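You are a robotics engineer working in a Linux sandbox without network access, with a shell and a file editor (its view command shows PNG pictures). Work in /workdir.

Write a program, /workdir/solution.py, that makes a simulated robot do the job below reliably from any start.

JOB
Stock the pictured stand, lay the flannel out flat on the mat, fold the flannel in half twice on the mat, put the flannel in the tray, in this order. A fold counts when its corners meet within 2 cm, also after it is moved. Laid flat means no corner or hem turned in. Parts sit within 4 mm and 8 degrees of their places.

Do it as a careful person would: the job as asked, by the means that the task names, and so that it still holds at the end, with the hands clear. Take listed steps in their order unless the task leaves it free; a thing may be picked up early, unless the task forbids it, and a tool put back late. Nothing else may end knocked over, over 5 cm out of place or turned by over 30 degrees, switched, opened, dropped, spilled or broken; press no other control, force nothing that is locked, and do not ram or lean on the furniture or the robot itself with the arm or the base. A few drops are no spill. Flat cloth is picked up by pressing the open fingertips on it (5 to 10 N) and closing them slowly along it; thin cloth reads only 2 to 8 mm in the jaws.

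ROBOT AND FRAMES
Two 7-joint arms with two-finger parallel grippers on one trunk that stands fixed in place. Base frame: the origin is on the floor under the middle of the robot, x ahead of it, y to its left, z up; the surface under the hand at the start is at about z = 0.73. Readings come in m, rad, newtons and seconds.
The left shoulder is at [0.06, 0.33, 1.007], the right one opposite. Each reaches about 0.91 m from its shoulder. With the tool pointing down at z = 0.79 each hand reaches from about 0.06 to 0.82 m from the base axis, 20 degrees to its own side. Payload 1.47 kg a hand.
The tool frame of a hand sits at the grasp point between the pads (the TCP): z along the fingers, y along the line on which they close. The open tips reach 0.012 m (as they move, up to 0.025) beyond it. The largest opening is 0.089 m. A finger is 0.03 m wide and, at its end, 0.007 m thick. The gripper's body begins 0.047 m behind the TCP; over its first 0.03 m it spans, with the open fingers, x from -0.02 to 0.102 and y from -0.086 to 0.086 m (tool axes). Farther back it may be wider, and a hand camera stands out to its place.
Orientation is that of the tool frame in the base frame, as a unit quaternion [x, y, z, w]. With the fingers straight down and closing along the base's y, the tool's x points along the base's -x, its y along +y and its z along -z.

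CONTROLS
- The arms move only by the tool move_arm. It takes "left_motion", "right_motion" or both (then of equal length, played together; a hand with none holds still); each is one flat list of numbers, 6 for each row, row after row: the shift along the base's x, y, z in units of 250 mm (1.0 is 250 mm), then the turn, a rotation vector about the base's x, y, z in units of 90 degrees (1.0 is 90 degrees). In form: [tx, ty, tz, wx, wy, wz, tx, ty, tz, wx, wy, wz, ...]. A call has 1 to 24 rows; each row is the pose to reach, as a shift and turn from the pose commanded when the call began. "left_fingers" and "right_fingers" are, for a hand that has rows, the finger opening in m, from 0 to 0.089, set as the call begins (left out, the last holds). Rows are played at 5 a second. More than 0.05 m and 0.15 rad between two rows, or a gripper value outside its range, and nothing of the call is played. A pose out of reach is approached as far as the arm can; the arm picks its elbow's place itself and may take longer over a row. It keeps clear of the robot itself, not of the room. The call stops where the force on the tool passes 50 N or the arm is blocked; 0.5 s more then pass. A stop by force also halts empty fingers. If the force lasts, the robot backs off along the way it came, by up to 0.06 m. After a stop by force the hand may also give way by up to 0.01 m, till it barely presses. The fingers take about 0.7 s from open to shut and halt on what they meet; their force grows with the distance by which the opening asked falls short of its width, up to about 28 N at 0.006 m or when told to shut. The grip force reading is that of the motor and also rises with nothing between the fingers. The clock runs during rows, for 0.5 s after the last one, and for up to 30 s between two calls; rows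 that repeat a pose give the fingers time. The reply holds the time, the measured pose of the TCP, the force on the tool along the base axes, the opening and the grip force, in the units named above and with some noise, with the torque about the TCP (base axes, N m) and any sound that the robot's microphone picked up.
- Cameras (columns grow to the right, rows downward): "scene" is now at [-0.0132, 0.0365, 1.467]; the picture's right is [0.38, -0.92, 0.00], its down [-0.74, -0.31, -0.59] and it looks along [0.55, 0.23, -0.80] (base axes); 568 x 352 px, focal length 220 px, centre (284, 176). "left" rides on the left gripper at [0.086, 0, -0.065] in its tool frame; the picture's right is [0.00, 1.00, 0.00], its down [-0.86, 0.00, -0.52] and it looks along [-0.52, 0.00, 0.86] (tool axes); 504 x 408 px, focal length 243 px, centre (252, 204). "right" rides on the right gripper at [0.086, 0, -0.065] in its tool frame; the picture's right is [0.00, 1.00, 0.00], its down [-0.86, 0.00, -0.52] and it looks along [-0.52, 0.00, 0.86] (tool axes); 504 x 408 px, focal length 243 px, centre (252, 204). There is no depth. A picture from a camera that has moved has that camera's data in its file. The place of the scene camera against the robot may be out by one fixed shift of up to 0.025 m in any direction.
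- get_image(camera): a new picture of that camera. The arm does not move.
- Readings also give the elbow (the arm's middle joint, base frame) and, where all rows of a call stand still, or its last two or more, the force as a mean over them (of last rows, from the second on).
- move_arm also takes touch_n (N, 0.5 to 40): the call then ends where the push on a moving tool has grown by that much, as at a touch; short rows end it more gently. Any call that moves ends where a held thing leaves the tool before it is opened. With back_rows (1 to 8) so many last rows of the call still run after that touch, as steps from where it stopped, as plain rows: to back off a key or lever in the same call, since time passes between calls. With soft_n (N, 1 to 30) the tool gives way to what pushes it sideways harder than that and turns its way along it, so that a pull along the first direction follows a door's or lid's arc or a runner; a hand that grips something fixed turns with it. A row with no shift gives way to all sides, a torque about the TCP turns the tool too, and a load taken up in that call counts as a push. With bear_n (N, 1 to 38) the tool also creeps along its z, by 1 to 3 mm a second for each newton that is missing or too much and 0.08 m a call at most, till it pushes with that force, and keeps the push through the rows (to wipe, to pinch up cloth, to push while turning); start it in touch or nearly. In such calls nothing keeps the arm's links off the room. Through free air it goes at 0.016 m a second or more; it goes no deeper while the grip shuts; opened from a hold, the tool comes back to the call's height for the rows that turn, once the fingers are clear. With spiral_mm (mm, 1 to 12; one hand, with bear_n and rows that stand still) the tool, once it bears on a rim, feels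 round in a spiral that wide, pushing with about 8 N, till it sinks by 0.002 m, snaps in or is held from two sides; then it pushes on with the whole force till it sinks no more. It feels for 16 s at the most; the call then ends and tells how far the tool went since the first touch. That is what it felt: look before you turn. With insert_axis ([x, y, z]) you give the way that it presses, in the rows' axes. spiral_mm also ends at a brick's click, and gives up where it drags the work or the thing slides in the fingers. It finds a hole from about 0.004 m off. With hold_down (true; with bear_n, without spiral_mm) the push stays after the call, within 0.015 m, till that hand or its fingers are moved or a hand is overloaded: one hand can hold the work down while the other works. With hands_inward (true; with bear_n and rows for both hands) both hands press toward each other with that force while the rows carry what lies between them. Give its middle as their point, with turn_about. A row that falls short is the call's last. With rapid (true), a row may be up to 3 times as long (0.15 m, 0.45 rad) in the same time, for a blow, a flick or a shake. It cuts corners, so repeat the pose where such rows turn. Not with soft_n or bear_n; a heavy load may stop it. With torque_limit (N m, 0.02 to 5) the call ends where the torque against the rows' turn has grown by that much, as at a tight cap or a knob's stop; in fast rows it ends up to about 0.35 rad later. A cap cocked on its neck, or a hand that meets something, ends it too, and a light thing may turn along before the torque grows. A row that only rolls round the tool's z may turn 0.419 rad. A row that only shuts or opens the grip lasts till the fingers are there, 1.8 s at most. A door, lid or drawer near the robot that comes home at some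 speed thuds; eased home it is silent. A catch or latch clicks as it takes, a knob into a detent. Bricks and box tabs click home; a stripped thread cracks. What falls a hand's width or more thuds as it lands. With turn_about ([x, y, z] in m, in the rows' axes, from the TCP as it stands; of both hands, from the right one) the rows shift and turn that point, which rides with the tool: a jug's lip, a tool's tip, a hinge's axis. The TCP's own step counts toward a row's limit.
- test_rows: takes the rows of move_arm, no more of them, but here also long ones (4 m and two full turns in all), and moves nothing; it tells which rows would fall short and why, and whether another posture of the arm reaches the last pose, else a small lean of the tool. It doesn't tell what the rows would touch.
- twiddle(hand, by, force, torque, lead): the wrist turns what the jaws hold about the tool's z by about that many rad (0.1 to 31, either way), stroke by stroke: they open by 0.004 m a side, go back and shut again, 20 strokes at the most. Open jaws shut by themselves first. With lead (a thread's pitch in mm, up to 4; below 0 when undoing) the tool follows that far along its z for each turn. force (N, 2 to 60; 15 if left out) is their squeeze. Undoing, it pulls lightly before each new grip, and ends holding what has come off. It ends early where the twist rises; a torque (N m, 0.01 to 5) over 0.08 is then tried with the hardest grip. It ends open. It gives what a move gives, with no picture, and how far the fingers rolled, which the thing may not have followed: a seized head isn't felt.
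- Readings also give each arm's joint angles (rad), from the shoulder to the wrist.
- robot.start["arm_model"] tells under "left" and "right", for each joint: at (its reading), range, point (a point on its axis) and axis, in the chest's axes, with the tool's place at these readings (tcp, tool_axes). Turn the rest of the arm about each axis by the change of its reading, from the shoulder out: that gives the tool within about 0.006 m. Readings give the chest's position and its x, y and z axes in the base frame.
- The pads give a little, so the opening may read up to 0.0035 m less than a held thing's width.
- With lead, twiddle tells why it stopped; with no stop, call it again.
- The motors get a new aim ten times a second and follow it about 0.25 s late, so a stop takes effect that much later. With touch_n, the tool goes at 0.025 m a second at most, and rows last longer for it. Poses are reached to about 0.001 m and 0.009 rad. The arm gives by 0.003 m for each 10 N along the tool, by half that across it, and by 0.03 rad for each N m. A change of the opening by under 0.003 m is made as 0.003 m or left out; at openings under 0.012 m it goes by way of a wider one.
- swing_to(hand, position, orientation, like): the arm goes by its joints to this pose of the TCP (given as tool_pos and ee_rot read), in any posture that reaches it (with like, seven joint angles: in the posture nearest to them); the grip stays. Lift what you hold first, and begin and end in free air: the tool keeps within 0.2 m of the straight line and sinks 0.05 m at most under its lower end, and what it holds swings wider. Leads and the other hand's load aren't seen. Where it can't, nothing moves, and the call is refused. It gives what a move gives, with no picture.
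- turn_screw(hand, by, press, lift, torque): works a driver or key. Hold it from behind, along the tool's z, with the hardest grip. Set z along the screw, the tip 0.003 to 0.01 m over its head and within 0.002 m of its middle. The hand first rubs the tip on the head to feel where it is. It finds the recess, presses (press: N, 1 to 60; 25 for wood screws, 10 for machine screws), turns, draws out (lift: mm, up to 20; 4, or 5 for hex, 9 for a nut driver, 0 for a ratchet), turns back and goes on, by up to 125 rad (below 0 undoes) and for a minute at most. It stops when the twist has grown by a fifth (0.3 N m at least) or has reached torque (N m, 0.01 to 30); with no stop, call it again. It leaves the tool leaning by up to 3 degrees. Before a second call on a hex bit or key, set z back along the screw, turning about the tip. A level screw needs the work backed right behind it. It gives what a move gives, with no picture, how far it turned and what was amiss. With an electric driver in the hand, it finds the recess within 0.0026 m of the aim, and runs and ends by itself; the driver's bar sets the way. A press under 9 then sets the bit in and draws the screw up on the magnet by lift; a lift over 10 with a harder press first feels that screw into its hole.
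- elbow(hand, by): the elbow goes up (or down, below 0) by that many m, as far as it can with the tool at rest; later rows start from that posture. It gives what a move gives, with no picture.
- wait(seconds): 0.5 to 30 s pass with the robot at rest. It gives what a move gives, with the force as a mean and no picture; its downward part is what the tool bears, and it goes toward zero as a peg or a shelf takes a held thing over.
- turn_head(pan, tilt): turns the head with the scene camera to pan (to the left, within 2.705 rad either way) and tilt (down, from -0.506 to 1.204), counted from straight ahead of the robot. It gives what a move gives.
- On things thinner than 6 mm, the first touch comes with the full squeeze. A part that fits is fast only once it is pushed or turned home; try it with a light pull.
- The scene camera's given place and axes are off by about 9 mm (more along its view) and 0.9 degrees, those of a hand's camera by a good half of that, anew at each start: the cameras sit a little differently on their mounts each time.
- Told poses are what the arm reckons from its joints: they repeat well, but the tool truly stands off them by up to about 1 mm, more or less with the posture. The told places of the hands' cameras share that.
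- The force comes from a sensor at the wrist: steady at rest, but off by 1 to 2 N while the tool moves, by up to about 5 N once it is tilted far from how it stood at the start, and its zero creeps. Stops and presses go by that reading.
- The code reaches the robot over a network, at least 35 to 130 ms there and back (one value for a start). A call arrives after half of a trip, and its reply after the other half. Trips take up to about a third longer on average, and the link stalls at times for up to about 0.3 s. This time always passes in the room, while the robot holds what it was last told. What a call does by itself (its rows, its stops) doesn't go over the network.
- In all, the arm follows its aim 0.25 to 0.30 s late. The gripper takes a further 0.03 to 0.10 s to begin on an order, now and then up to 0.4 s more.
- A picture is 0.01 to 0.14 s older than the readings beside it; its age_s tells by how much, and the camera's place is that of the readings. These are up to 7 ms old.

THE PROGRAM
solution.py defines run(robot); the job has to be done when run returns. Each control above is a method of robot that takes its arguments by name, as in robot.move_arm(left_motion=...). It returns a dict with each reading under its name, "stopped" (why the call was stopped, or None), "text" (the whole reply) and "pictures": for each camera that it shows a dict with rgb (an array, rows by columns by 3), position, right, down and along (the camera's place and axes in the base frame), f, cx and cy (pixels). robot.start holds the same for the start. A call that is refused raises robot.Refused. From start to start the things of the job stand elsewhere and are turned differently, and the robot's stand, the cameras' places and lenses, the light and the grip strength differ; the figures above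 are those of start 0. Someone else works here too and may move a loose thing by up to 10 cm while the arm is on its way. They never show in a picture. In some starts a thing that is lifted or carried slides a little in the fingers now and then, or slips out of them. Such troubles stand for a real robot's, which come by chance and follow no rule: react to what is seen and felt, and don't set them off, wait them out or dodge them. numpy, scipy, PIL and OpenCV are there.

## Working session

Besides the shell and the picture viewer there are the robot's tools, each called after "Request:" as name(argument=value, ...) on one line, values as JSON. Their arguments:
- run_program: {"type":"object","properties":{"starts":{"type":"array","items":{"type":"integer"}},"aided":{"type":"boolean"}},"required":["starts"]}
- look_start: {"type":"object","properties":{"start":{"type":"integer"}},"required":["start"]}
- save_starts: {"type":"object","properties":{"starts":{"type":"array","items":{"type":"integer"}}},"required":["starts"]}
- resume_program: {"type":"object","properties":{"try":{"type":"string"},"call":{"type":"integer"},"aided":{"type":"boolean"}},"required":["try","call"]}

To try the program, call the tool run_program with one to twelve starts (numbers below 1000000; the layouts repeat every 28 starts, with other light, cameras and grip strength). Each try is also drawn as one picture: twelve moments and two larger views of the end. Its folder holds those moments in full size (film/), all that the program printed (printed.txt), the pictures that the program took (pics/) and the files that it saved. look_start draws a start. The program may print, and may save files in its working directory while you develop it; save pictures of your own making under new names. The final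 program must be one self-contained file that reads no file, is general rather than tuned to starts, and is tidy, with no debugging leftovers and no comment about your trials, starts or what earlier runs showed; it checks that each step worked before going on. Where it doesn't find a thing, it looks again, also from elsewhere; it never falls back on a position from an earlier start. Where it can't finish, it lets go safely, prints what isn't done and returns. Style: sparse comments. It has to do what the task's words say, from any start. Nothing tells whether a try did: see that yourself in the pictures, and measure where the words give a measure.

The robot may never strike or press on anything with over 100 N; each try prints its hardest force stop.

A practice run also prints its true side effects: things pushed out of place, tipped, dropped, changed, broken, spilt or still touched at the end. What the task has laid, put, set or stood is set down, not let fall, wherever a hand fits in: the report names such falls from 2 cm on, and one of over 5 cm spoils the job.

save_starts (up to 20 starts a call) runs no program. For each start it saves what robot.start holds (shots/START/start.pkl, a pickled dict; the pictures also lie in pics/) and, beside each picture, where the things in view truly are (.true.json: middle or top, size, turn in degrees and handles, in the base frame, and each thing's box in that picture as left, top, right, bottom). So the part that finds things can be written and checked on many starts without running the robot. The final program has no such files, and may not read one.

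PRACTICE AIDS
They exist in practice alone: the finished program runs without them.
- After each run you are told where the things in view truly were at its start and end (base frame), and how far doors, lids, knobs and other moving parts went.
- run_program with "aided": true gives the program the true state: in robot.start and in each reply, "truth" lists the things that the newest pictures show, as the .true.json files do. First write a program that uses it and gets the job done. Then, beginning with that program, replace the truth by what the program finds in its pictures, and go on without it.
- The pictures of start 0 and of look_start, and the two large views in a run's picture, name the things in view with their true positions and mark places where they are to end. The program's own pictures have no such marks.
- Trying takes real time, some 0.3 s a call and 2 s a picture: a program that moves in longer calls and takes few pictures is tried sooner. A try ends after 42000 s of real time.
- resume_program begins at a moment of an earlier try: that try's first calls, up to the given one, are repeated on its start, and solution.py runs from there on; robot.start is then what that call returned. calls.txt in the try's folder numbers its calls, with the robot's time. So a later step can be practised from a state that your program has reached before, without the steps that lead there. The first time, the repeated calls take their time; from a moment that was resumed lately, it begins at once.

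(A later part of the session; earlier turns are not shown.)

```bash
cd /workdir; wc -l src/*; cat src/50_cloth*
```

```text
   289 src/10_core.py
   127 src/20_view.py
   352 src/25_shape.py
   143 src/28_bench.py
   434 src/30_stand.py
   165 src/40_outline.py
   125 src/45_room.py
   630 src/50_cloth.py
    22 src/90_main.py
  2287 total

# ---------------------------------------------------------------- handling the flannel

# depth: how far in from a hem or crease the cloth is held. overlap: how far in from its side. gap, gathered: the openings
# between which the pressed fingers gather a ridge. drift: how far the hand moves inward meanwhile, so that the outer finger
# sweeps an edge up. tilt: sets both fingertips down. press: the push. rise: how far the hand lifts off before it shuts.
# top: the cloth's height. least: what the shut jaws read with all layers in them. sweep: how far it is stroked flat when let go.
Bite = namedtuple("Bite", "depth overlap gap gathered drift tilt press rise top least sweep")
HEM = Bite(0.034, 0.012, 0.044, 0.012, 0.016, 0.02, 6, 0, 0.002, 0.0015, 0.06)
TOP_LAYER = HEM._replace(gap=0.04, drift=0, tilt=0, press=5, top=0.004)
SHEET = Bite(0.018, 0.012, 0.048, 0.022, 0, 0, 6, 0.006, 0.002, 0.0018, 0)
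CREASE = Bite(0.018, 0.01, 0.052, 0.026, 0, 0, 8, 0.0075, 0.004, 0.00325, 0)
LAYERS = Bite(0.026, 0.017, 0.05, 0.01, 0, 0, 0, 0, 0.004, 0.0032, 0)
PACKET = Bite(0.036, 0.012, 0.048, 0.012, 0.018, 0.04, 7, 0, 0.007, 0.003, 0)
STROKE = Bite(0.008, 0.015, 0, 0, 0, 0, 4, 0, 0.022, 0, 0)
BODY, SPARE = 0.144, 0.0
LEANS = sorted(grid(np.linspace(-0.7, 0.7, 15), np.linspace(-0.4, 0.4, 9)), key=lambda lean: lean ** 2 @ [1, 3])
Stop = namedtuple("Stop", "place height yaw")
Spot = namedtuple("Spot", "middle way run_up")
Step = namedtuple("Step", "do worked repeatable height top name")


class Pinch(namedtuple("Pinch", "hand mark offset inset yaw inward bite cost")):
    """A pinch beside a mark, which is a point of the flannel's outline."""

    @staticmethod
    def across(hand, mark, along, inward, bite, flip, inset=0.0):
        offset = inward * (bite.depth - bite.gap / 2) * (bite.drift > 0) + along * (bite.overlap + inset)
        yaw = wrap(angle_of(along) + flip, azimuth(hand, mark + offset) - PI)
        return Pinch(hand, mark, offset, inset, yaw, inward, bite, 1.0 * (flip != 0) + 20 * inset)

    @property
    def held(self):
        return self.mark + self.offset + self.inward * self.bite.drift

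    def with_bite(self, **changes):
        return self._replace(bite=self.bite._replace(**changes))

    def pose(self, z):
        return Pose.by_point(vec(self.mark + self.offset, z), self.yaw, self.inward * self.bite.tilt)


def abreast(middle, facing, span):
    """The places of the two hands side by side."""
    return {hand: middle + side * span / 2 * left_of(heading(facing)) for hand, side in zip(HANDS, (1, -1))}


def trailing(length, run_up, floor=0.0):
    """How far short of their last place, and how high, the hands pass as they lay down cloth that hangs by length.
    The lower hem touches down at a glancing angle, so that it is dragged out straight and not turned under."""
    room = min(1.0, run_up / 0.08)
    return [(length + run_up, length + 0.04), (length + run_up, length + 0.006 * room), (length - 0.025, length - 0.011 - 0.008 * room),
            (0.03, floor + 0.035), (0.012, floor + 0.016), (0, floor + 0.008)]


class Hands:
    """Pinches, carries and lets go of cloth."""

    def __init__(self, bench):
        self.bench, self.rig = bench, bench.rig
        self.holding, self.missed, self.touched = {}, [], False

    # ---- planning

    def lack(self, hand, pose, gap):
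        """By how much reach and room fall short at a pose, in m."""
        elbow_room = norm((pose.point([0, 0, -0.25]) - SHOULDER[hand])[:2]) - 0.225
        slacks = [reach_slack(hand, pose) - 0.012, elbow_room, 0.08 * (wrist_slack(hand, pose) - 0.28),
                  3 * self.bench.hand_room(pose, gap, 0, floor=TABLE - 0.005)]
        return -sum(min(0, slack) for slack in slacks)

    def strain(self, pinch):
        """How awkward a pinch is: more so over the board's edge or where one has missed, impossible over the tray's rim."""
        pose, partner = pinch.pose(self.bench.support(pinch.held) + 0.005), other_hand(pinch.hand)
        swept = pose.point(grid((-0.017, 0, 0.017), np.linspace(-1, 1, 9) * (pinch.bite.gap / 2 + 0.009), [tip_reach(0)]))
        tray, board, lack = self.bench[TRAY].inset(swept), self.bench[BOARD].inset(swept), self.lack(pinch.hand, pose, pinch.bite.gap)
        if lack > 0.008 or tray.min() < 0.004 and tray.max() > 0 or partner in self.holding and apart(pose, self.rig.aim[partner]) < 0.008:
            return np.inf
        misses = sum(norm(pinch.held - other.held) < 0.03 and abs(wrap(pinch.yaw - other.yaw, 0, PI)) < 0.3 for other in self.missed)
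        return pinch.cost + 0.6 * misses + 100 * lack + 2 * (board.min() < 0 < board.max())

    def posture(self, hand, stop, way):
        """The most upright pose for a stop, leaning along the way rather than aside, with its cost."""
        best = (np.inf, None)
        for ahead, aside in LEANS:
            cost = ahead ** 2 + 3 * aside ** 2
            if cost > best[0]:
                break
            height = TABLE + stop.height + 0.017 * (abs(ahead) + abs(aside))
            pose = Pose.by_point(vec(stop.place, height), stop.yaw, ahead * way + aside * left_of(way))
            best = min(best, (cost + 200 * self.lack(hand, pose, 0.028), pose), key=lambda option: option[0])
        crossed = max(0, -stop.place[1] * np.sign(SHOULDER[hand][1]) - 0.3)
        return best[0] + 8 * crossed, best[1]

    def routes(self, stops, way):
        """The hands' poses for their stops, and how awkward they are at the worst."""
        postures = {hand: [self.posture(hand, stop, way) for stop in stops[hand]] for hand in stops}
        routes = {hand: [pose for _, pose in postures[hand]] for hand in stops}
        crowding = max(max(0, 0.012 - apart(a, b)) for a, b in zip(*routes.values())) if len(routes) > 1 else 0
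        return routes, sum(max(cost for cost, _ in postures[hand]) for hand in stops) + 1000 * crowding

    def best_pair(self, options, stops_of, way, limit):
        """The easiest pair of pinches, of each hand's options, with which the stops can be reached; with its cost."""
        rated = [[(self.strain(pinch), pinch) for pinch in options[hand]] for hand in HANDS]
        best = (limit, None)
        for (first, left), (second, right) in sorted(itertools.product(*rated), key=lambda pair: pair[0][0] + pair[1][0])[:12]:
            if first + second >= best[0]:
                break
            pair = {"left": left, "right": right}
            best = min(best, (first + second + self.routes(stops_of(pair), way)[1], pair), key=lambda option: option[0])
        return best

    # ---- handling

    def holds(self):
        """Whether each hand that had cloth still has it."""
        kept = {hand: pinch for hand, pinch in self.holding.items() if self.rig.gap(hand) > 0.001}
        whole, self.holding = len(kept) == len(self.holding), kept
        return whole

    def tips(self, hand):
        return self.rig.pose(hand).point([0, 0, tip_reach(0)])

    def hover(self, pinch):
        arrived = self.bench.travel(pinch.hand, pinch.pose(self.bench.support(pinch.held) + 0.06), fingers=pinch.bite.gap)
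        if arrived:
            self.rig.raise_elbow(pinch.hand)
        else:
            self.missed.append(pinch)
        return arrived

    def press(self, pinches):
        """Sets the open fingertips on the cloth. Returns whether they bear on it."""
        rig, force, self.touched = self.rig, max(pinch.bite.press for pinch in pinches), True
        rig.move({pinch.hand: [pinch.pose(self.bench.support(pinch.held) + pinch.bite.top + 0.003)] for pinch in pinches}, step=0.012, rest=1)
        return self.bear([pinch.hand for pinch in pinches], force)

    def bear(self, hands, force):
        return any(self.rig.stay(hands, 7, bear_n=force) and all(self.rig.force(hand)[2] > 0.4 * force for hand in hands) for _ in range(3))

    def tilt_down(self, pinch):
        """Tilts a hand that presses on a heap of cloth till its outer finger touches the ground beside it."""
        rig, hand, gap = self.rig, pinch.hand, pinch.bite.gap
        for _ in range(2):
            ends = rig.pose(hand).point(grid([0], (-gap / 2 - 0.003, gap / 2 + 0.003), [tip_reach(gap)]))
            aloft = ends[:, 2].min() - self.bench.support(pinch.held)
            dbg("  aloft", hand, round(aloft * 1000, 1))
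            if aloft > 0.001:
                pinch = pinch.with_bite(tilt=pinch.bite.tilt + min(0.15, (aloft + 0.0005) / (gap + 0.006)))
                rig.go(hand, pinch.pose(self.tips(hand)[2]), rest=1)
                self.bear([hand], pinch.bite.press)
            else:
                break

    def close(self, pinches, bearing):
        """Closes the pressed fingers step by step and lifts a little. Returns whether each hand has caught cloth."""
        rig, bite, hands = self.rig, pinches[0].bite, [pinch.hand for pinch in pinches]
        steps = max(1, round((bite.gap - bite.gathered) / 0.008))
        for opening in np.linspace(bite.gap, bite.gathered, steps + 1)[1:]:
            if bearing:
                rig.move({pinch.hand: [rig.aim[pinch.hand].moved(vec(pinch.inward * bite.drift / steps, 0))] for pinch in pinches},
                         fingers=opening, bear_n=bite.press)
                bearing = not rig.now["stopped"]
        if bearing:
            if bite.rise:
                rig.move({hand: [rig.aim[hand].moved(bite.rise * UP)] for hand in hands}, rest=1)
            rig.stay(hands, 1, fingers=0)
            dbg("  shut", [rig.gap(hand) for hand in hands])
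            dbg_look(self, "shut", hands)
        rig.move({pinch.hand: [Pose.by_point(self.tips(pinch.hand) + 0.02 * UP, pinch.yaw)] for pinch in pinches}, step=0.008, rest=1)
        dbg("pinch", bearing, hands, [rig.gap(hand) for hand in hands])
        self.holding.update((pinch.hand, pinch) for pinch in pinches if bearing and HEM.least <= rig.gap(pinch.hand) < 0.016)
        empty = [pinch for pinch in pinches if pinch.hand not in self.holding]
        self.missed += empty
        if empty:
            rig.stay([pinch.hand for pinch in empty], 3, fingers=bite.gap)
        return not empty

    def take_tip(self, pinch):
        """Goes over a tip of the flannel, follows it if it has shifted and pinches it. Returns whether the hand holds it."""
        for _ in range(4):
            if self.strain(pinch) == np.inf or not self.hover(pinch):
                break
            into = unit(pinch.held - pinch.mark)
            near = Outline(self.rig.look(pinch.hand), pinch.mark, 0.24, self.bench.support(pinch.held) - TABLE + pinch.bite.top)
            tip = near.tip_near(pinch.mark, into)
            dbg("near", pinch.hand, None if tip is None else (tip - pinch.mark) * 1000, corner_truth(pinch.mark if tip is None else tip))
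            if tip is not None and self.strain(pinch._replace(mark=tip)) < np.inf:
                pinch = pinch._replace(mark=tip)
            if near.covers(pinch.mark + pinch.offset):
                bearing = self.press([pinch])
                if bearing and pinch.bite.drift and not near.covers(pinch.mark + pinch.offset - pinch.inward * pinch.bite.gap / 2):
                    self.tilt_down(pinch)
                if self.close([pinch], bearing):
                    return True
                pinch = pinch._replace(offset=pinch.offset + 0.007 * into)
            elif near.found:
                pinch = pinch._replace(mark=near.outermost(pinch.mark, -into))
            else:
                break
        self.missed.append(pinch)
        return False

    def take_together(self, pinches):
        """Pinches with the hovering hands at once. Returns whether each has a full ridge of cloth; one that jams the jaws loses its inner layers."""
        return self.close(pinches, self.press(pinches)) and all(pinch.bite.least < self.rig.gap(pinch.hand) < 0.0095 for pinch in pinches)

    def take_layers(self, crease, hems):
        """Pinches two layers at their open hems. Lifting their crease raises a ridge in both; nearly shut fingers run down it
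        to the hems and sink, which nests the outer layer on the inner one."""
        rig, hand, along, span = self.rig, hems.hand, unit(hems.held - crease.held), norm(hems.held - crease.held)

        def astride(distance, height, lean):
            return Pose.by_point(vec(crease.held + distance * along, TABLE + height), hems.yaw, -lean * along)

        def raised(height, lean=0.0):
            return Pose.by_point(vec(crease.held, TABLE + height), crease.yaw, lean * along)

        rig.go(hand, astride(0.08, 0.112, 0.5), fingers=hems.bite.gap)
        rig.go(crease.hand, raised(0.085, 0.15), step=0.008, rest=1)
        rig.go(hand, astride(0.056, 0.082, 0.5), astride(0.048, 0.059, 0.5), step=0.01, rest=1)
        rig.stay(hand, 3, fingers=hems.bite.gathered)
        for low, high, step in ((0.039, 0.085, 0.008), (0.016, 0.062, 0.005)):
            rig.move({hand: [astride(span - 0.015, low, 0.33)], crease.hand: [raised(high)]}, step=step, rest=2)
        rig.stay(hand, 1, fingers=0)
        dbg_look(self, "shut", [hand])
        dbg("pinch", True, [hand], [rig.gap(hand)])
        self.holding[hand] = hems
        return self.holds() and hems.bite.least < rig.gap(hand) < 0.009

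    def poise(self, pair, outline):
        """Brings both hands over their pinches. Returns whether the flannel still lies there as outlined."""
        self.bench.park("left")
        return self.hover(pair["right"]) and self.hover(pair["left"]) and outline.unmoved([self.rig.look(hand) for hand in HANDS])

    def take_both(self, pair):
        """Pinches with both poised hands. Returns whether both hold the cloth well."""
        if pair["right"].bite is not LAYERS:
            return self.take_together(list(pair.values()))
        self.touched = self.take_together([pair["left"]])
        return self.touched and self.take_layers(pair["left"], pair["right"])

    def carry(self, stops, way, step, rest=0, **options):
        """Takes the held cloth through stops. Returns whether all went well."""
        done = self.rig.move(self.routes(stops, way)[0], step=step, rest=rest, **options)
        if not done and self.rig.bumped():
            self.bench.bumps += 1
        return self.holds() and (done or "touch_n" in options)

    def near_tray(self, places):
        return self.bench[TRAY].inset(np.array(places)).max() > -0.07

    def drag(self, hand, stop, way):
        """Draws held cloth along the table, or well above the tray's rim where that is near."""
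        start = stop._replace(place=self.tips(hand)[:2], yaw=self.rig.aim[hand].yaw)
        stops = [end._replace(height=0.06) for end in (start, stop)] if self.near_tray([start.place, stop.place]) else [stop]
        return self.carry({hand: stops}, way, 0.018, rest=1)

    def release(self, way, sweep=0.0):
< truncated lines 271-400 >
...0.045 for end in ends) for tip in tips)

        # Taking the edge just laid again only helps a flannel that is nearly open. An open one gains by being turned over,
        # as it is when the right hand comes first; a curled corner that is left alone then faces the mat.
        again = np.interp(outline.area / SIDE ** 2, (0.84, 0.88, 0.94, 0.97), (3, -1, -1, 2.5)) + 1.5 * self.repeats
        loose = outline.open_side()
        hems = sorted(((cost + again * joins(self.laid_edge, a, b) - 3 * joins(loose, a, b), a, b) for cost, a, b in outline.hems()),
                      key=lambda hem: hem[0])
        best = (hems[0][0] + 4 if hems else 0, None, False)
        for (cost, a, b), (first, second) in itertools.product(hems, (HANDS, HANDS[::-1])):
            turn = abs(wrap(angle_of(spot.way) - PI / 2 - angle_of(a.p - b.p if first == "left" else b.p - a.p)))
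            cost += 0.3 * turn - 1.5 * (first == "right" and bool(self.curled) and not (joins(self.curled, a) or joins(self.curled, b)))
            if cost < best[0] and turn < 1.9:
                options = {first: list(self.pinches(first, a, 1)), second: list(self.pinches(second, b, -1))}
                strain, pair = self.best_pair(options, stops_of, -spot.way, best[0] - cost)
                if pair:
                    best = (cost + strain, [pair[first], pair[second]][::1 if a.angle < b.angle else -1], joins(self.laid_edge, a, b))
        dbg("choose %.2f" % best[0], best[1] and [(p.hand, p.mark, round(p.yaw, 2), p.bite.drift > 0, corner_truth(p.mark)) for p in best[1]])
        self.repeats = (self.repeats + 1) * best[2]
        return best[1]

    def take_hem(self, first, second):
        """Pinches one tip, draws it aside if the other hand needs the room, and pinches the other."""
        self.bench.park(second.hand)
        if not self.take_tip(first):
            return False
        away = unit(first.mark - second.mark)
        for shift in np.arange(0, 0.13, 0.02):
            stop = Stop(self.holding[first.hand].held + away * shift, 0.02 + 0.012 * (shift > 0), first.yaw)
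            pose = self.posture(first.hand, stop, away)[1]
            if min(apart(pose, second.pose(TABLE + up)) for up in (0, 0.06)) > 0.025:
                break
        if shift > 0 and not self.drag(first.hand, stop, away):
            return False
        return self.take_tip(second) and len(self.holding) == 2

    def lay(self, pair, spot):
        """Lifts the held hem, draws it taut and lays the flannel on the spot."""
        way, widest = -spot.way, SIDE + 0.008 - sum(HEM.overlap + pinch.inset for pinch in pair.values())
        span = min(norm(self.tips("left") - self.tips("right")), widest - 0.015)
        while span < 0.25 and self.routes(self.lifting(pair, spot, span), way)[1] > 2:
            span += 0.02
        if not self.carry(self.lifting(pair, spot, span), way, 0.035, rest=2):
            return
        if not self.carry({hand: stops[:1] for hand, stops in self.laying(pair, spot, widest).items()}, way, 0.003, touch_n=4):
            return
        dbg("stretched", span, norm(self.tips("left") - self.tips("right")), self.rig.gap("left"), self.rig.gap("right"))
        laying = self.laying(pair, spot, norm(self.tips("left") - self.tips("right")) - 0.005)
        if not self.carry({hand: stops[:3] for hand, stops in laying.items()}, way, 0.025, rest=3):
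            return
        dbg_look(self, "hang")
        if self.carry({hand: stops[3:] for hand, stops in laying.items()}, way, 0.026, rest=2):
            self.place, self.laid_edge, self.missed = spot.middle, [self.tips(hand)[:2] + 0.02 * spot.way for hand in HANDS], []
            self.release(spot.way, HEM.sweep)

    def draw(self, outline):
        """Draws a tip of the flannel out, and toward the place where both hands reach well."""
        shift, mat, options = (self.HANDY + self.bench[MAT].p[:2]) / 2 - outline.middle, self.bench[MAT].p[:2], []
        for tip, hand, side in itertools.product(outline.tips, HANDS, (1, -1)):
            outward = unit(tip.p - outline.middle)
            goal = np.clip(tip.p + shift + 0.05 * outward, mat - 0.17, mat + 0.17)
            for pinch in self.pinches(hand, tip, side):
                stop = Stop(goal, 0.03, wrap(pinch.yaw, azimuth(hand, goal) - PI))
                if abs(stop.yaw - pinch.yaw) < 1:
                    options.append((self.strain(pinch) + tip.angle - 15 * outward @ (goal - tip.p), pinch, stop))
        options = [(cost + self.posture(pinch.hand, stop, pinch.inward)[0], pinch, stop)
                   for cost, pinch, stop in sorted(options, key=lambda option: option[0])[:12] if cost < np.inf]
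        if not options:
            raise Trouble("the flannel lies where no hand can pinch it")
        _, pinch, stop = min(options, key=lambda option: option[0])
        dbg("draw", pinch.hand, pinch.mark, stop.place, corner_truth(pinch.mark))
        self.bench.park(other_hand(pinch.hand))
        if self.take_tip(pinch) and self.drag(pinch.hand, stop, pinch.inward):
            self.place = (outline.middle + stop.place) / 2

    def spread(self, outline):
        """One step toward a flat flannel: a hem is taken and laid afresh or, if none can be, a tip is drawn out."""
        self.doubled = bool(self.laid_edge) and outline.area < 0.62 * SIDE ** 2 and self.passes % 3 < 2
        self.spare = SPARE * (outline.area > 0.9 * SIDE ** 2)
        spot = self.spot(PI, SIDE, SIDE, 0.08)
        dbg("spot", spot.middle - self.bench[MAT].p[:2], spot, self.doubled)
        pinches = self.choose(outline, spot)
        if pinches is None:
            self.draw(outline)
        elif self.take_hem(*pinches):
            self.lay({pinch.hand: pinch for pinch in pinches}, spot)
        self.passes, self.curled = self.passes + 1, []
        return True

    def is_flat(self, outline):
        """Whether it lies open and square on the mat, with its far corners, which end up on the outside of the packet, not curled up."""
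        slack = 0.0007 * max(0, self.passes - 4)
        dbg("flat %.1f %.1f" % (1000 * outline.unevenness(), 1000 * outline.shear()), (1000 * outline.bluntness()).round())
        if outline.unevenness() > 0.012 + 1.2 * slack or outline.bluntness().max() > 0.0105 + 0.3 * slack or outline.shear() > 0.009 + slack:
            return False
        if self.bench[MAT].inset(outline.corners).min() < -0.012:
            return False
        for corner, yaw, limit in zip(outline.corners[2:], (-1.0, 1.0 - 2 * PI), (0.008, 0.0075)):
            height = outline.curl(corner, self.bench.view_of("left", corner, 0.13, yaw, 1.0))
            dbg("curl %.1f" % (1000 * height), corner_truth(corner))
            if height > limit + slack:
                self.curled = [corner]
                return False
        return True

    # ---- folding and stowing

    def moving(self, pair, spot):
        """The stops that lift the flannel by a crease till it hangs, and trail it down on a spot."""
        left, right = (pair[hand].held for hand in HANDS)
        turn, span, stops = wrap(angle_of(spot.way) - PI / 2 - angle_of(left - right)), 0.99 * norm(left - right), {}
        aside = left_of(spot.way) * (sum(pinch.offset for pinch in pair.values()) @ turned(-turn).apply(vec(left_of(spot.way), 0))[:2]) / 2
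        floor = self.bench.support(spot.middle) - TABLE + pair["left"].bite.top / 2
        for hand, pinch in pair.items():
            length = SIDE / 2 - pinch.bite.depth + pinch.bite.drift
            end = spot.middle + spot.way * (length - SIDE / 4) + aside
            path = [(end - spot.way * short, up, turn) for short, up in trailing(length, spot.run_up, floor)]
            shares = np.arange(0, 1, 0.55 / max(abs(turn), 0.55))
            path = [((1 - share) * (left + right) / 2 + share * path[0][0], path[0][1], share * turn) for share in shares] + path
            stops[hand] = [Stop(abreast(place, angle_of(left - right) - PI / 2 + twist, span)[hand], up, pinch.yaw + twist) for place, up, twist in path]
        return stops

    @staticmethod
    def at_ends(marks, bites):
        """Each hand's ways of pinching its end of the line between two marks."""
        along = unit(marks[1] - marks[0])
        return {hand: [Pinch.across(hand, mark, side * along, left_of(along), bite, flip, inset)
                       for flip, inset in grid((0, PI), (0, 0.017, 0.034, 0.05) if bite is SHEET else [0])]
                for hand, mark, bite, side in zip(HANDS, marks, bites, (1, -1))}

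    def take_up(self, outline, marks, bites, spot):
        """Lifts the flannel by the line between two marks and brings it to where it starts to trail. Returns whether it did."""
        cost, pair = self.best_pair(self.at_ends(marks, bites), lambda pair: self.moving(pair, spot), spot.way, 12)
        dbg("plan", round(cost, 2), spot, pair and [(p.mark, round(p.yaw, 2)) for p in pair.values()])
        if not (pair and self.poise(pair, outline) and self.take_both(pair)):
            return False
        self.place = spot.middle
        return self.carry({hand: stops[:-5] for hand, stops in self.moving(pair, spot).items()}, spot.way, 0.022, rest=1)

    def lay_down(self, spot):
        """Trails the hanging flannel onto a spot. Returns whether both hands brought it there."""
        dbg_look(self, "high")
        stops = self.moving(self.holding, spot)
        if not (self.carry({hand: stops[hand][-6:-4] for hand in HANDS}, spot.way, 0.02, rest=2)
                and self.carry({hand: stops[hand][-4:] for hand in HANDS}, spot.way, 0.024, rest=1)):
            return False
        dbg_look(self, "down")
        self.place, self.laid_edge = spot.middle, [self.tips(hand)[:2] + 0.02 * spot.way for hand in HANDS]
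        self.release(spot.way)
        return True

    def first_fold(self, outline):
        """Lifts the flannel by its middle so that its halves hang together, turns it and lays it down as a strip with the crease
        on the left and the near half, whose corners were pinched last, underneath."""
        spot = self.spot(PI / 2, SIDE / 2, SIDE, 0.11)
        return self.take_up(outline, outline.midline(3), (SHEET, SHEET), spot) and self.lay_down(spot)

    def second_fold(self, outline):
        """Folds the strip in the same way, to a packet with the new crease toward the robot."""
        spot = self.spot(PI, SIDE / 2, SIDE / 2, 0.11)
        return self.take_up(outline, outline.midline(3), (CREASE, LAYERS), spot) and self.lay_down(spot)

    def press_crease(self, outline):
        """Strokes the standing crease down toward the robot, which draws the upper layers level with the lowest."""
        def stops_of(pair):
            return {hand: [Stop(pinch.held, 0.01, pinch.yaw)] for hand, pinch in pair.items()}

        rig, marks = self.rig, outline.crease_ends()
        inward = left_of(unit(marks[1] - marks[0]))
        pair = self.best_pair(self.at_ends(marks + STROKE.depth * inward, (STROKE, STROKE)), stops_of, -inward, 6)[1]
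        if pair is None:
            return True
        if not self.poise(pair, outline):
            return False
        if rig.move({hand: [pinch.pose(TABLE + STROKE.top)] for hand, pinch in pair.items()}, step=0.012, rest=1):
            rig.move({hand: [rig.aim[hand].moved(vec(-0.014 * inward, 0))] for hand in HANDS}, step=0.0018, rest=3, bear_n=STROKE.press)
            dbg("stroked", [(self.tips(hand) - vec(pair[hand].held, TABLE)) * 1000 for hand in HANDS], [rig.force(hand) for hand in HANDS])
            dbg_look(self, "stroke", HANDS)
        return rig.move({hand: [rig.aim[hand].moved(0.05 * UP)] for hand in HANDS}, step=0.012)

    def stow(self, outline):
        """Carries the packet by its crease and draws it into the tray over the far rim."""
        def spot_in(tray):
            return Spot(tray.p[:2], -heading(tray_heading(tray)), 0.08)

        tray, depth = Clearer(self.bench).find_tray(), np.clip(outline.size[1] - BODY, 0.03, 0.044)
        bite = PACKET._replace(depth=depth, gap=depth + PACKET.gathered, drift=depth / 2)
        dbg("depth %.0f" % (1000 * depth))
        if not self.take_up(outline, outline.crease_ends(), (bite, bite), spot_in(tray)):
            return False
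        seen = find_level(TRAY, [self.rig.look(hand) for hand in HANDS], tray.p, np.arange(0, PI / 2, 0.04))
        dbg("tray from above", seen.score, against_truth(seen))
        if seen.score > 0.3 and 0.008 < norm(seen.p - tray.p) < 0.13:
            tray = self.bench.note(seen)
        return self.lay_down(spot_in(tray))

    def is_strip(self, outline):
        return outline.is_folded(SIDE / 2, SIDE, self.leeway)

    def is_packet(self, outline):
        return outline.is_folded(SIDE / 2, SIDE / 2, self.leeway + 0.004)

    @staticmethod
    def is_loose_packet(outline):
        return outline.is_folded(SIDE / 2, SIDE / 2, 0.022)

    def is_stowed(self, outline):
        tray = fit(self.bench[TRAY], [outline.view], (8, 6, 4, 3, 2), LEVEL)
        dbg("tray at last", tray.score, against_truth(tray), tray.inset(outline.points).min())
        return tray.score > 0.3 and tray.inset(outline.points).min() > 0.003 and self.is_packet(outline)

    def run(self):
        """Does one step at a time and looks. A step that fails is repeated if it can be; else the flannel is laid out afresh."""
        def untouched_sheet(outline):
            return not self.touched and outline.unevenness() < 0.016

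        def untouched_strip(outline):
            return not self.touched and outline.is_folded(SIDE / 2, SIDE, self.leeway + 0.004)

        steps = [Step(self.spread, self.is_flat, None, 0.42, HEM.top, "lay the flannel out flat"),
                 Step(self.first_fold, self.is_strip, untouched_sheet, 0.35, CREASE.top, "fold the flannel once"),
                 Step(self.second_fold, self.is_loose_packet, untouched_strip, 0.28, PACKET.top, "fold the flannel again"),
                 Step(self.press_crease, self.is_packet, self.is_packet, 0.28, PACKET.top, "bring the flannel's corners together"),
                 Step(self.stow, self.is_stowed, self.is_packet, 0.3, PACKET.top, "put the flannel in the tray")]
        self.bench.lowest = TABLE + 0.13
        Clearer(self.bench).run()
        done, stalls, outline = 0, 0, self.look()
        for _ in range(self.MOST_STEPS):
            step, self.touched = steps[done], False
            finished = step.do(outline)
            self.let_go()
            outline = self.look(step.height, step.top)
            if finished and step.worked(outline):
                done, stalls = done + 1, 0
            elif done and stalls < 2 and step.repeatable(outline):
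                stalls += 1
            elif done:
                done, stalls, self.passes, self.leeway = 0, 0, 0, self.leeway + 0.001
            dbg("STEP", step.name, "->", done, "t=%.0f" % self.rig.now["t"])
            if done == len(steps):
                return
        raise Trouble("it could not " + steps[done].name)
```

```bash
cd /workdir; sed -n 268,404p src/50_cloth.py
```

```text
            self.carry({hand: [Stop(end.place + way * ahead + 0.16 * min(ahead, sweep) * unit(end.place - middle), end.height + up, end.yaw)
                               for ahead, up in path] for hand, end in ends.items()}, way, step, rest=1)

    def let_go(self):
        """Sets down whatever cloth the hands still hold; what hangs from them is trailed over the mat toward the robot."""
        self.holds()
        for hand in set(HANDS) - set(self.holding):
            if self.holding:
                self.rig.go(hand, self.rig.aim[hand].moved(0.03 * UP), fingers=0.03)
                self.bench.park(hand)
        if self.holding:
            pinches, mat, tips = dict(self.holding), self.bench[MAT].p, {hand: self.tips(hand) for hand in self.holding}
            middle = np.mean(list(tips.values()), 0)
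            way, up = -unit(sum(pinch.inward for pinch in pinches.values())), middle[2] - TABLE
            end, path = vec(max(middle[0], mat[0] - 0.2), middle[1]), []
            if up > 0.08:
                way, end = vec(-1, 0), vec(mat[0] - 0.13, np.clip(middle[1], mat[1] - 0.05, mat[1] + 0.03))
                path.append((min(up, 0.3) - 0.02, up))
            places = {hand: tip[:2] + end - middle[:2] for hand, tip in tips.items()}
            cramped = self.near_tray(list(places.values()))
            path.append((0, 0.028 if cramped else self.bench.support(end) - TABLE + 0.012))
            self.carry({hand: [Stop(place - short * way, height, self.rig.aim[hand].yaw) for short, height in path]
                        for hand, place in places.items()}, way, 0.025, rest=1)
            self.holding = pinches
            self.release(way, 0 if cramped else min(pinch.bite.sweep for pinch in pinches.values()) / 2)


class Folder(Hands):
    """Spreads the flannel, folds it twice and lays it in the tray."""
    HANDY = vec(0.38, 0.16)
    MOST_STEPS = 40

    def __init__(self, bench):
        super().__init__(bench)
        self.place, self.laid_edge = bench[MAT].p[:2], []
        self.passes, self.repeats, self.leeway = 0, 0, 0.0
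        self.doubled, self.curled, self.spare = False, [], 0.0

    def look(self, height=0.42, top=HEM.top):
        """The outline from above; where it is cut off or missing, the hand looks again from elsewhere."""
        bench, place, found = self.bench, self.place, []
        hand = "left" if place[1] > 0.03 else "right"
        bench.park(other_hand(hand))
        bench.unwind(hand)
        for attempt, shift in enumerate([(0, 0), (0, 0), (0.05, -0.15), (-0.1, 0.15), (0.1, 0.1), (-0.1, -0.1)]):
            view = bench.view_of(hand, place, height + 0.02 * min(attempt, 3), -PI / 2, 0.12)
            outline = Outline(view, place, 0.9, bench.support(place) - TABLE + top)
            found += [outline] * bool(outline.found)
            if outline.whole and (norm(outline.middle - place) < 0.07 or attempt > 0):
                break
            place, height = outline.middle if outline.found else bench[MAT].p[:2] + shift, 0.42
            if outline.found and not outline.whole:
                place = place + 0.025 * (attempt + 1) * unit(outline.points[~outline.seen].mean(0) - place)
        if not found:
            raise Trouble("the flannel was not found")
        outline = found[-1] if found[-1].whole else max(found, key=lambda outline: outline.area)
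        self.place = outline.middle
        dbg("outline %.3f uneven %.1f" % (outline.area / SIDE ** 2, 1000 * outline.unevenness()), outline.size, cloth_truth(), "fill %.3f" % (outline.area / outline.size.prod()), outline.whole)
        return outline

    def spot(self, toward, length, width, run_up):
        """A handy place on the mat for a rectangle that is laid along a heading, clear of other things and with room for the run-up."""
        bench, options = self.bench, []
        rim = np.array([vec(place * [length, width] / 2, 0.008) for place in grid(*[np.linspace(-1, 1, 11)] * 2) if np.abs(place).max() > 0.99])
        touchdown = grid([-length / 2 - run_up], np.linspace(-width, width, 11) / 2, [0])
        leeway = MAT.size[:2] / 2 - turned(toward).apply(rim).max(0)[:2]
        for x, y, turn in grid(np.linspace(-leeway[0], leeway[0], 17), np.linspace(-leeway[1], leeway[1], 23), (-0.1, -0.05, 0, 0.05, 0.1)):
            middle = bench[MAT].p + [x, y, 0]
            points, line = (turned(toward + turn).apply(part) + middle for part in (rim, touchdown))
            rooms = vec(bench[MAT].inset(points).min() + 0.006, -bench[TRAY].inset(points).max() - 0.02, 0.003 - bench[BOARD].inset(points).max(),
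                        bench[STAND].distance(points).min(), bench[LEAFLET].distance(points).min() - 0.04)
            short = max(0, bench[TRAY].inset(line).max() + 0.005, bench[LEAFLET].inset(line).max() + 0.005)
            far_right = points[np.argmax(points @ [1, -1, 0])]
            stretch = rises(norm((far_right - SHOULDER["right"])[:2]), 0.685, 0.703) * (length == SIDE)
            handiness = 2 * np.abs(middle[:2] - self.HANDY).sum() + 0.5 * (abs(turn) + stretch) + 10 * max(0, middle[1] - 0.3)
            options.append((np.exp(-rooms / 0.012).sum() + handiness + 6 * short, Spot(middle[:2], heading(toward + turn), max(0.03, run_up - short))))
        return min(options, key=lambda option: option[0])[1]

    # ---- laying it out flat

    def pinches(self, hand, tip, side):
        """Ways of pinching a tip: a flat one across the hem that leaves it on that side, a rolled one across its point.
        Of doubled cloth only the top layer is taken, so that it falls open."""
        rolled = 1 - rises(tip.angle, 0.9, 1.3)
        for (twist, inset), flip in itertools.product(((0, 0), (0.4, 0), (-0.4, 0), (0.8, 0), (1.2, 0), (0, 0.009), (0, 0.022)), (0, PI)):
            along = heading(angle_of(tip.ways[side]) + side * (rolled * tip.angle / 2 + twist))
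            flat = Pinch.across(hand, tip.p, along, side * left_of(along), HEM, flip, inset)
            share = max(rolled, rises(twist, 0.2, 0.8))
            offset = (1 - share) * flat.offset + share * 0.022 * unit(tip.ways[1] + tip.ways[-1])
            cost = 0.1 * (flip != 0) + 1.2 * abs(twist) + 45 * abs(inset - self.spare)
            pinch = flat._replace(offset=offset, cost=cost).with_bite(drift=HEM.drift * (share < 0.5))
            yield pinch._replace(offset=pinch.held - tip.p, bite=TOP_LAYER) if self.doubled and rolled < 0.25 else pinch

    @staticmethod
    def laying(pair, spot, span):
        """The stops that trail the hanging flannel onto the mat, from its far side toward the robot."""
        facing, length = angle_of(-spot.way), SIDE - HEM.depth
        turn = wrap(facing + PI / 2 - angle_of(pair["left"].mark - pair["right"].mark))
        path = [(length - 0.07, length + 0.04)] + trailing(length, spot.run_up)
        middle = spot.middle + left_of(spot.way) * (pair["left"].inset - pair["right"].inset) / 2
        return {hand: [Stop(abreast(middle - (short + SIDE / 2 - length) * spot.way, facing, span)[hand], up,
                            wrap(facing + PI / 2, pinch.yaw + turn, PI)) for short, up in path] for hand, pinch in pair.items()}

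    def lifting(self, pair, spot, span):
        """The stops that lift the held hem from where the hands are and turn it across the spot."""
        tips, stops = {hand: self.tips(hand)[:2] for hand in HANDS}, {hand: [] for hand in HANDS}
        across, middle = tips["left"] - tips["right"], (tips["left"] + tips["right"]) / 2
        top = {hand: laying[0] for hand, laying in self.laying(pair, spot, span).items()}
        goal, turn = (top["left"].place + top["right"].place) / 2, wrap(angle_of(spot.way) - PI / 2 - angle_of(across))
        for share, rise in ((0, 0.2), (0.15, 0.45), (0.4, 0.7), (0.7, 0.9), (1, 1)):
            places = abreast(middle + share * (goal - middle), angle_of(-spot.way) - (1 - share) * turn, span + (1 - rise) * (norm(across) - span))
            for hand in HANDS:
                stops[hand].append(Stop(places[hand], top[hand].height * rise, pair[hand].yaw + share * (top[hand].yaw - pair[hand].yaw)))
        return stops

    def choose(self, outline, spot):
        """The best pinches at the two ends of a hem, in the order in which to make them; None if no hem can be taken."""
        def stops_of(pair):
            return {hand: stops[2::4] for hand, stops in self.laying(pair, spot, SIDE - 2 * HEM.overlap).items()}

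        def joins(ends, *tips):
            return all(any(norm(tip.p - end) < 0.045 for end in ends) for tip in tips)

        # Taking the edge just laid again only helps a flannel that is nearly open. An open one gains by being turned over,
        # as it is when the right hand comes first; a curled corner that is left alone then faces the mat.
        again = np.interp(outline.area / SIDE ** 2, (0.84, 0.88, 0.94, 0.97), (3, -1, -1, 2.5)) + 1.5 * self.repeats
        loose = outline.open_side()
        hems = sorted(((cost + again * joins(self.laid_edge, a, b) - 3 * joins(loose, a, b), a, b) for cost, a, b in outline.hems()),
                      key=lambda hem: hem[0])
        best = (hems[0][0] + 4 if hems else 0, None, False)
        for (cost, a, b), (first, second) in itertools.product(hems, (HANDS, HANDS[::-1])):
            turn = abs(wrap(angle_of(spot.way) - PI / 2 - angle_of(a.p - b.p if first == "left" else b.p - a.p)))
            cost += 0.3 * turn - 1.5 * (first == "right" and bool(self.curled) and not (joins(self.curled, a) or joins(self.curled, b)))
            if cost < best[0] and turn < 1.9:
                options = {first: list(self.pinches(first, a, 1)), second: list(self.pinches(second, b, -1))}
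                strain, pair = self.best_pair(options, stops_of, -spot.way, best[0] - cost)
                if pair:
```

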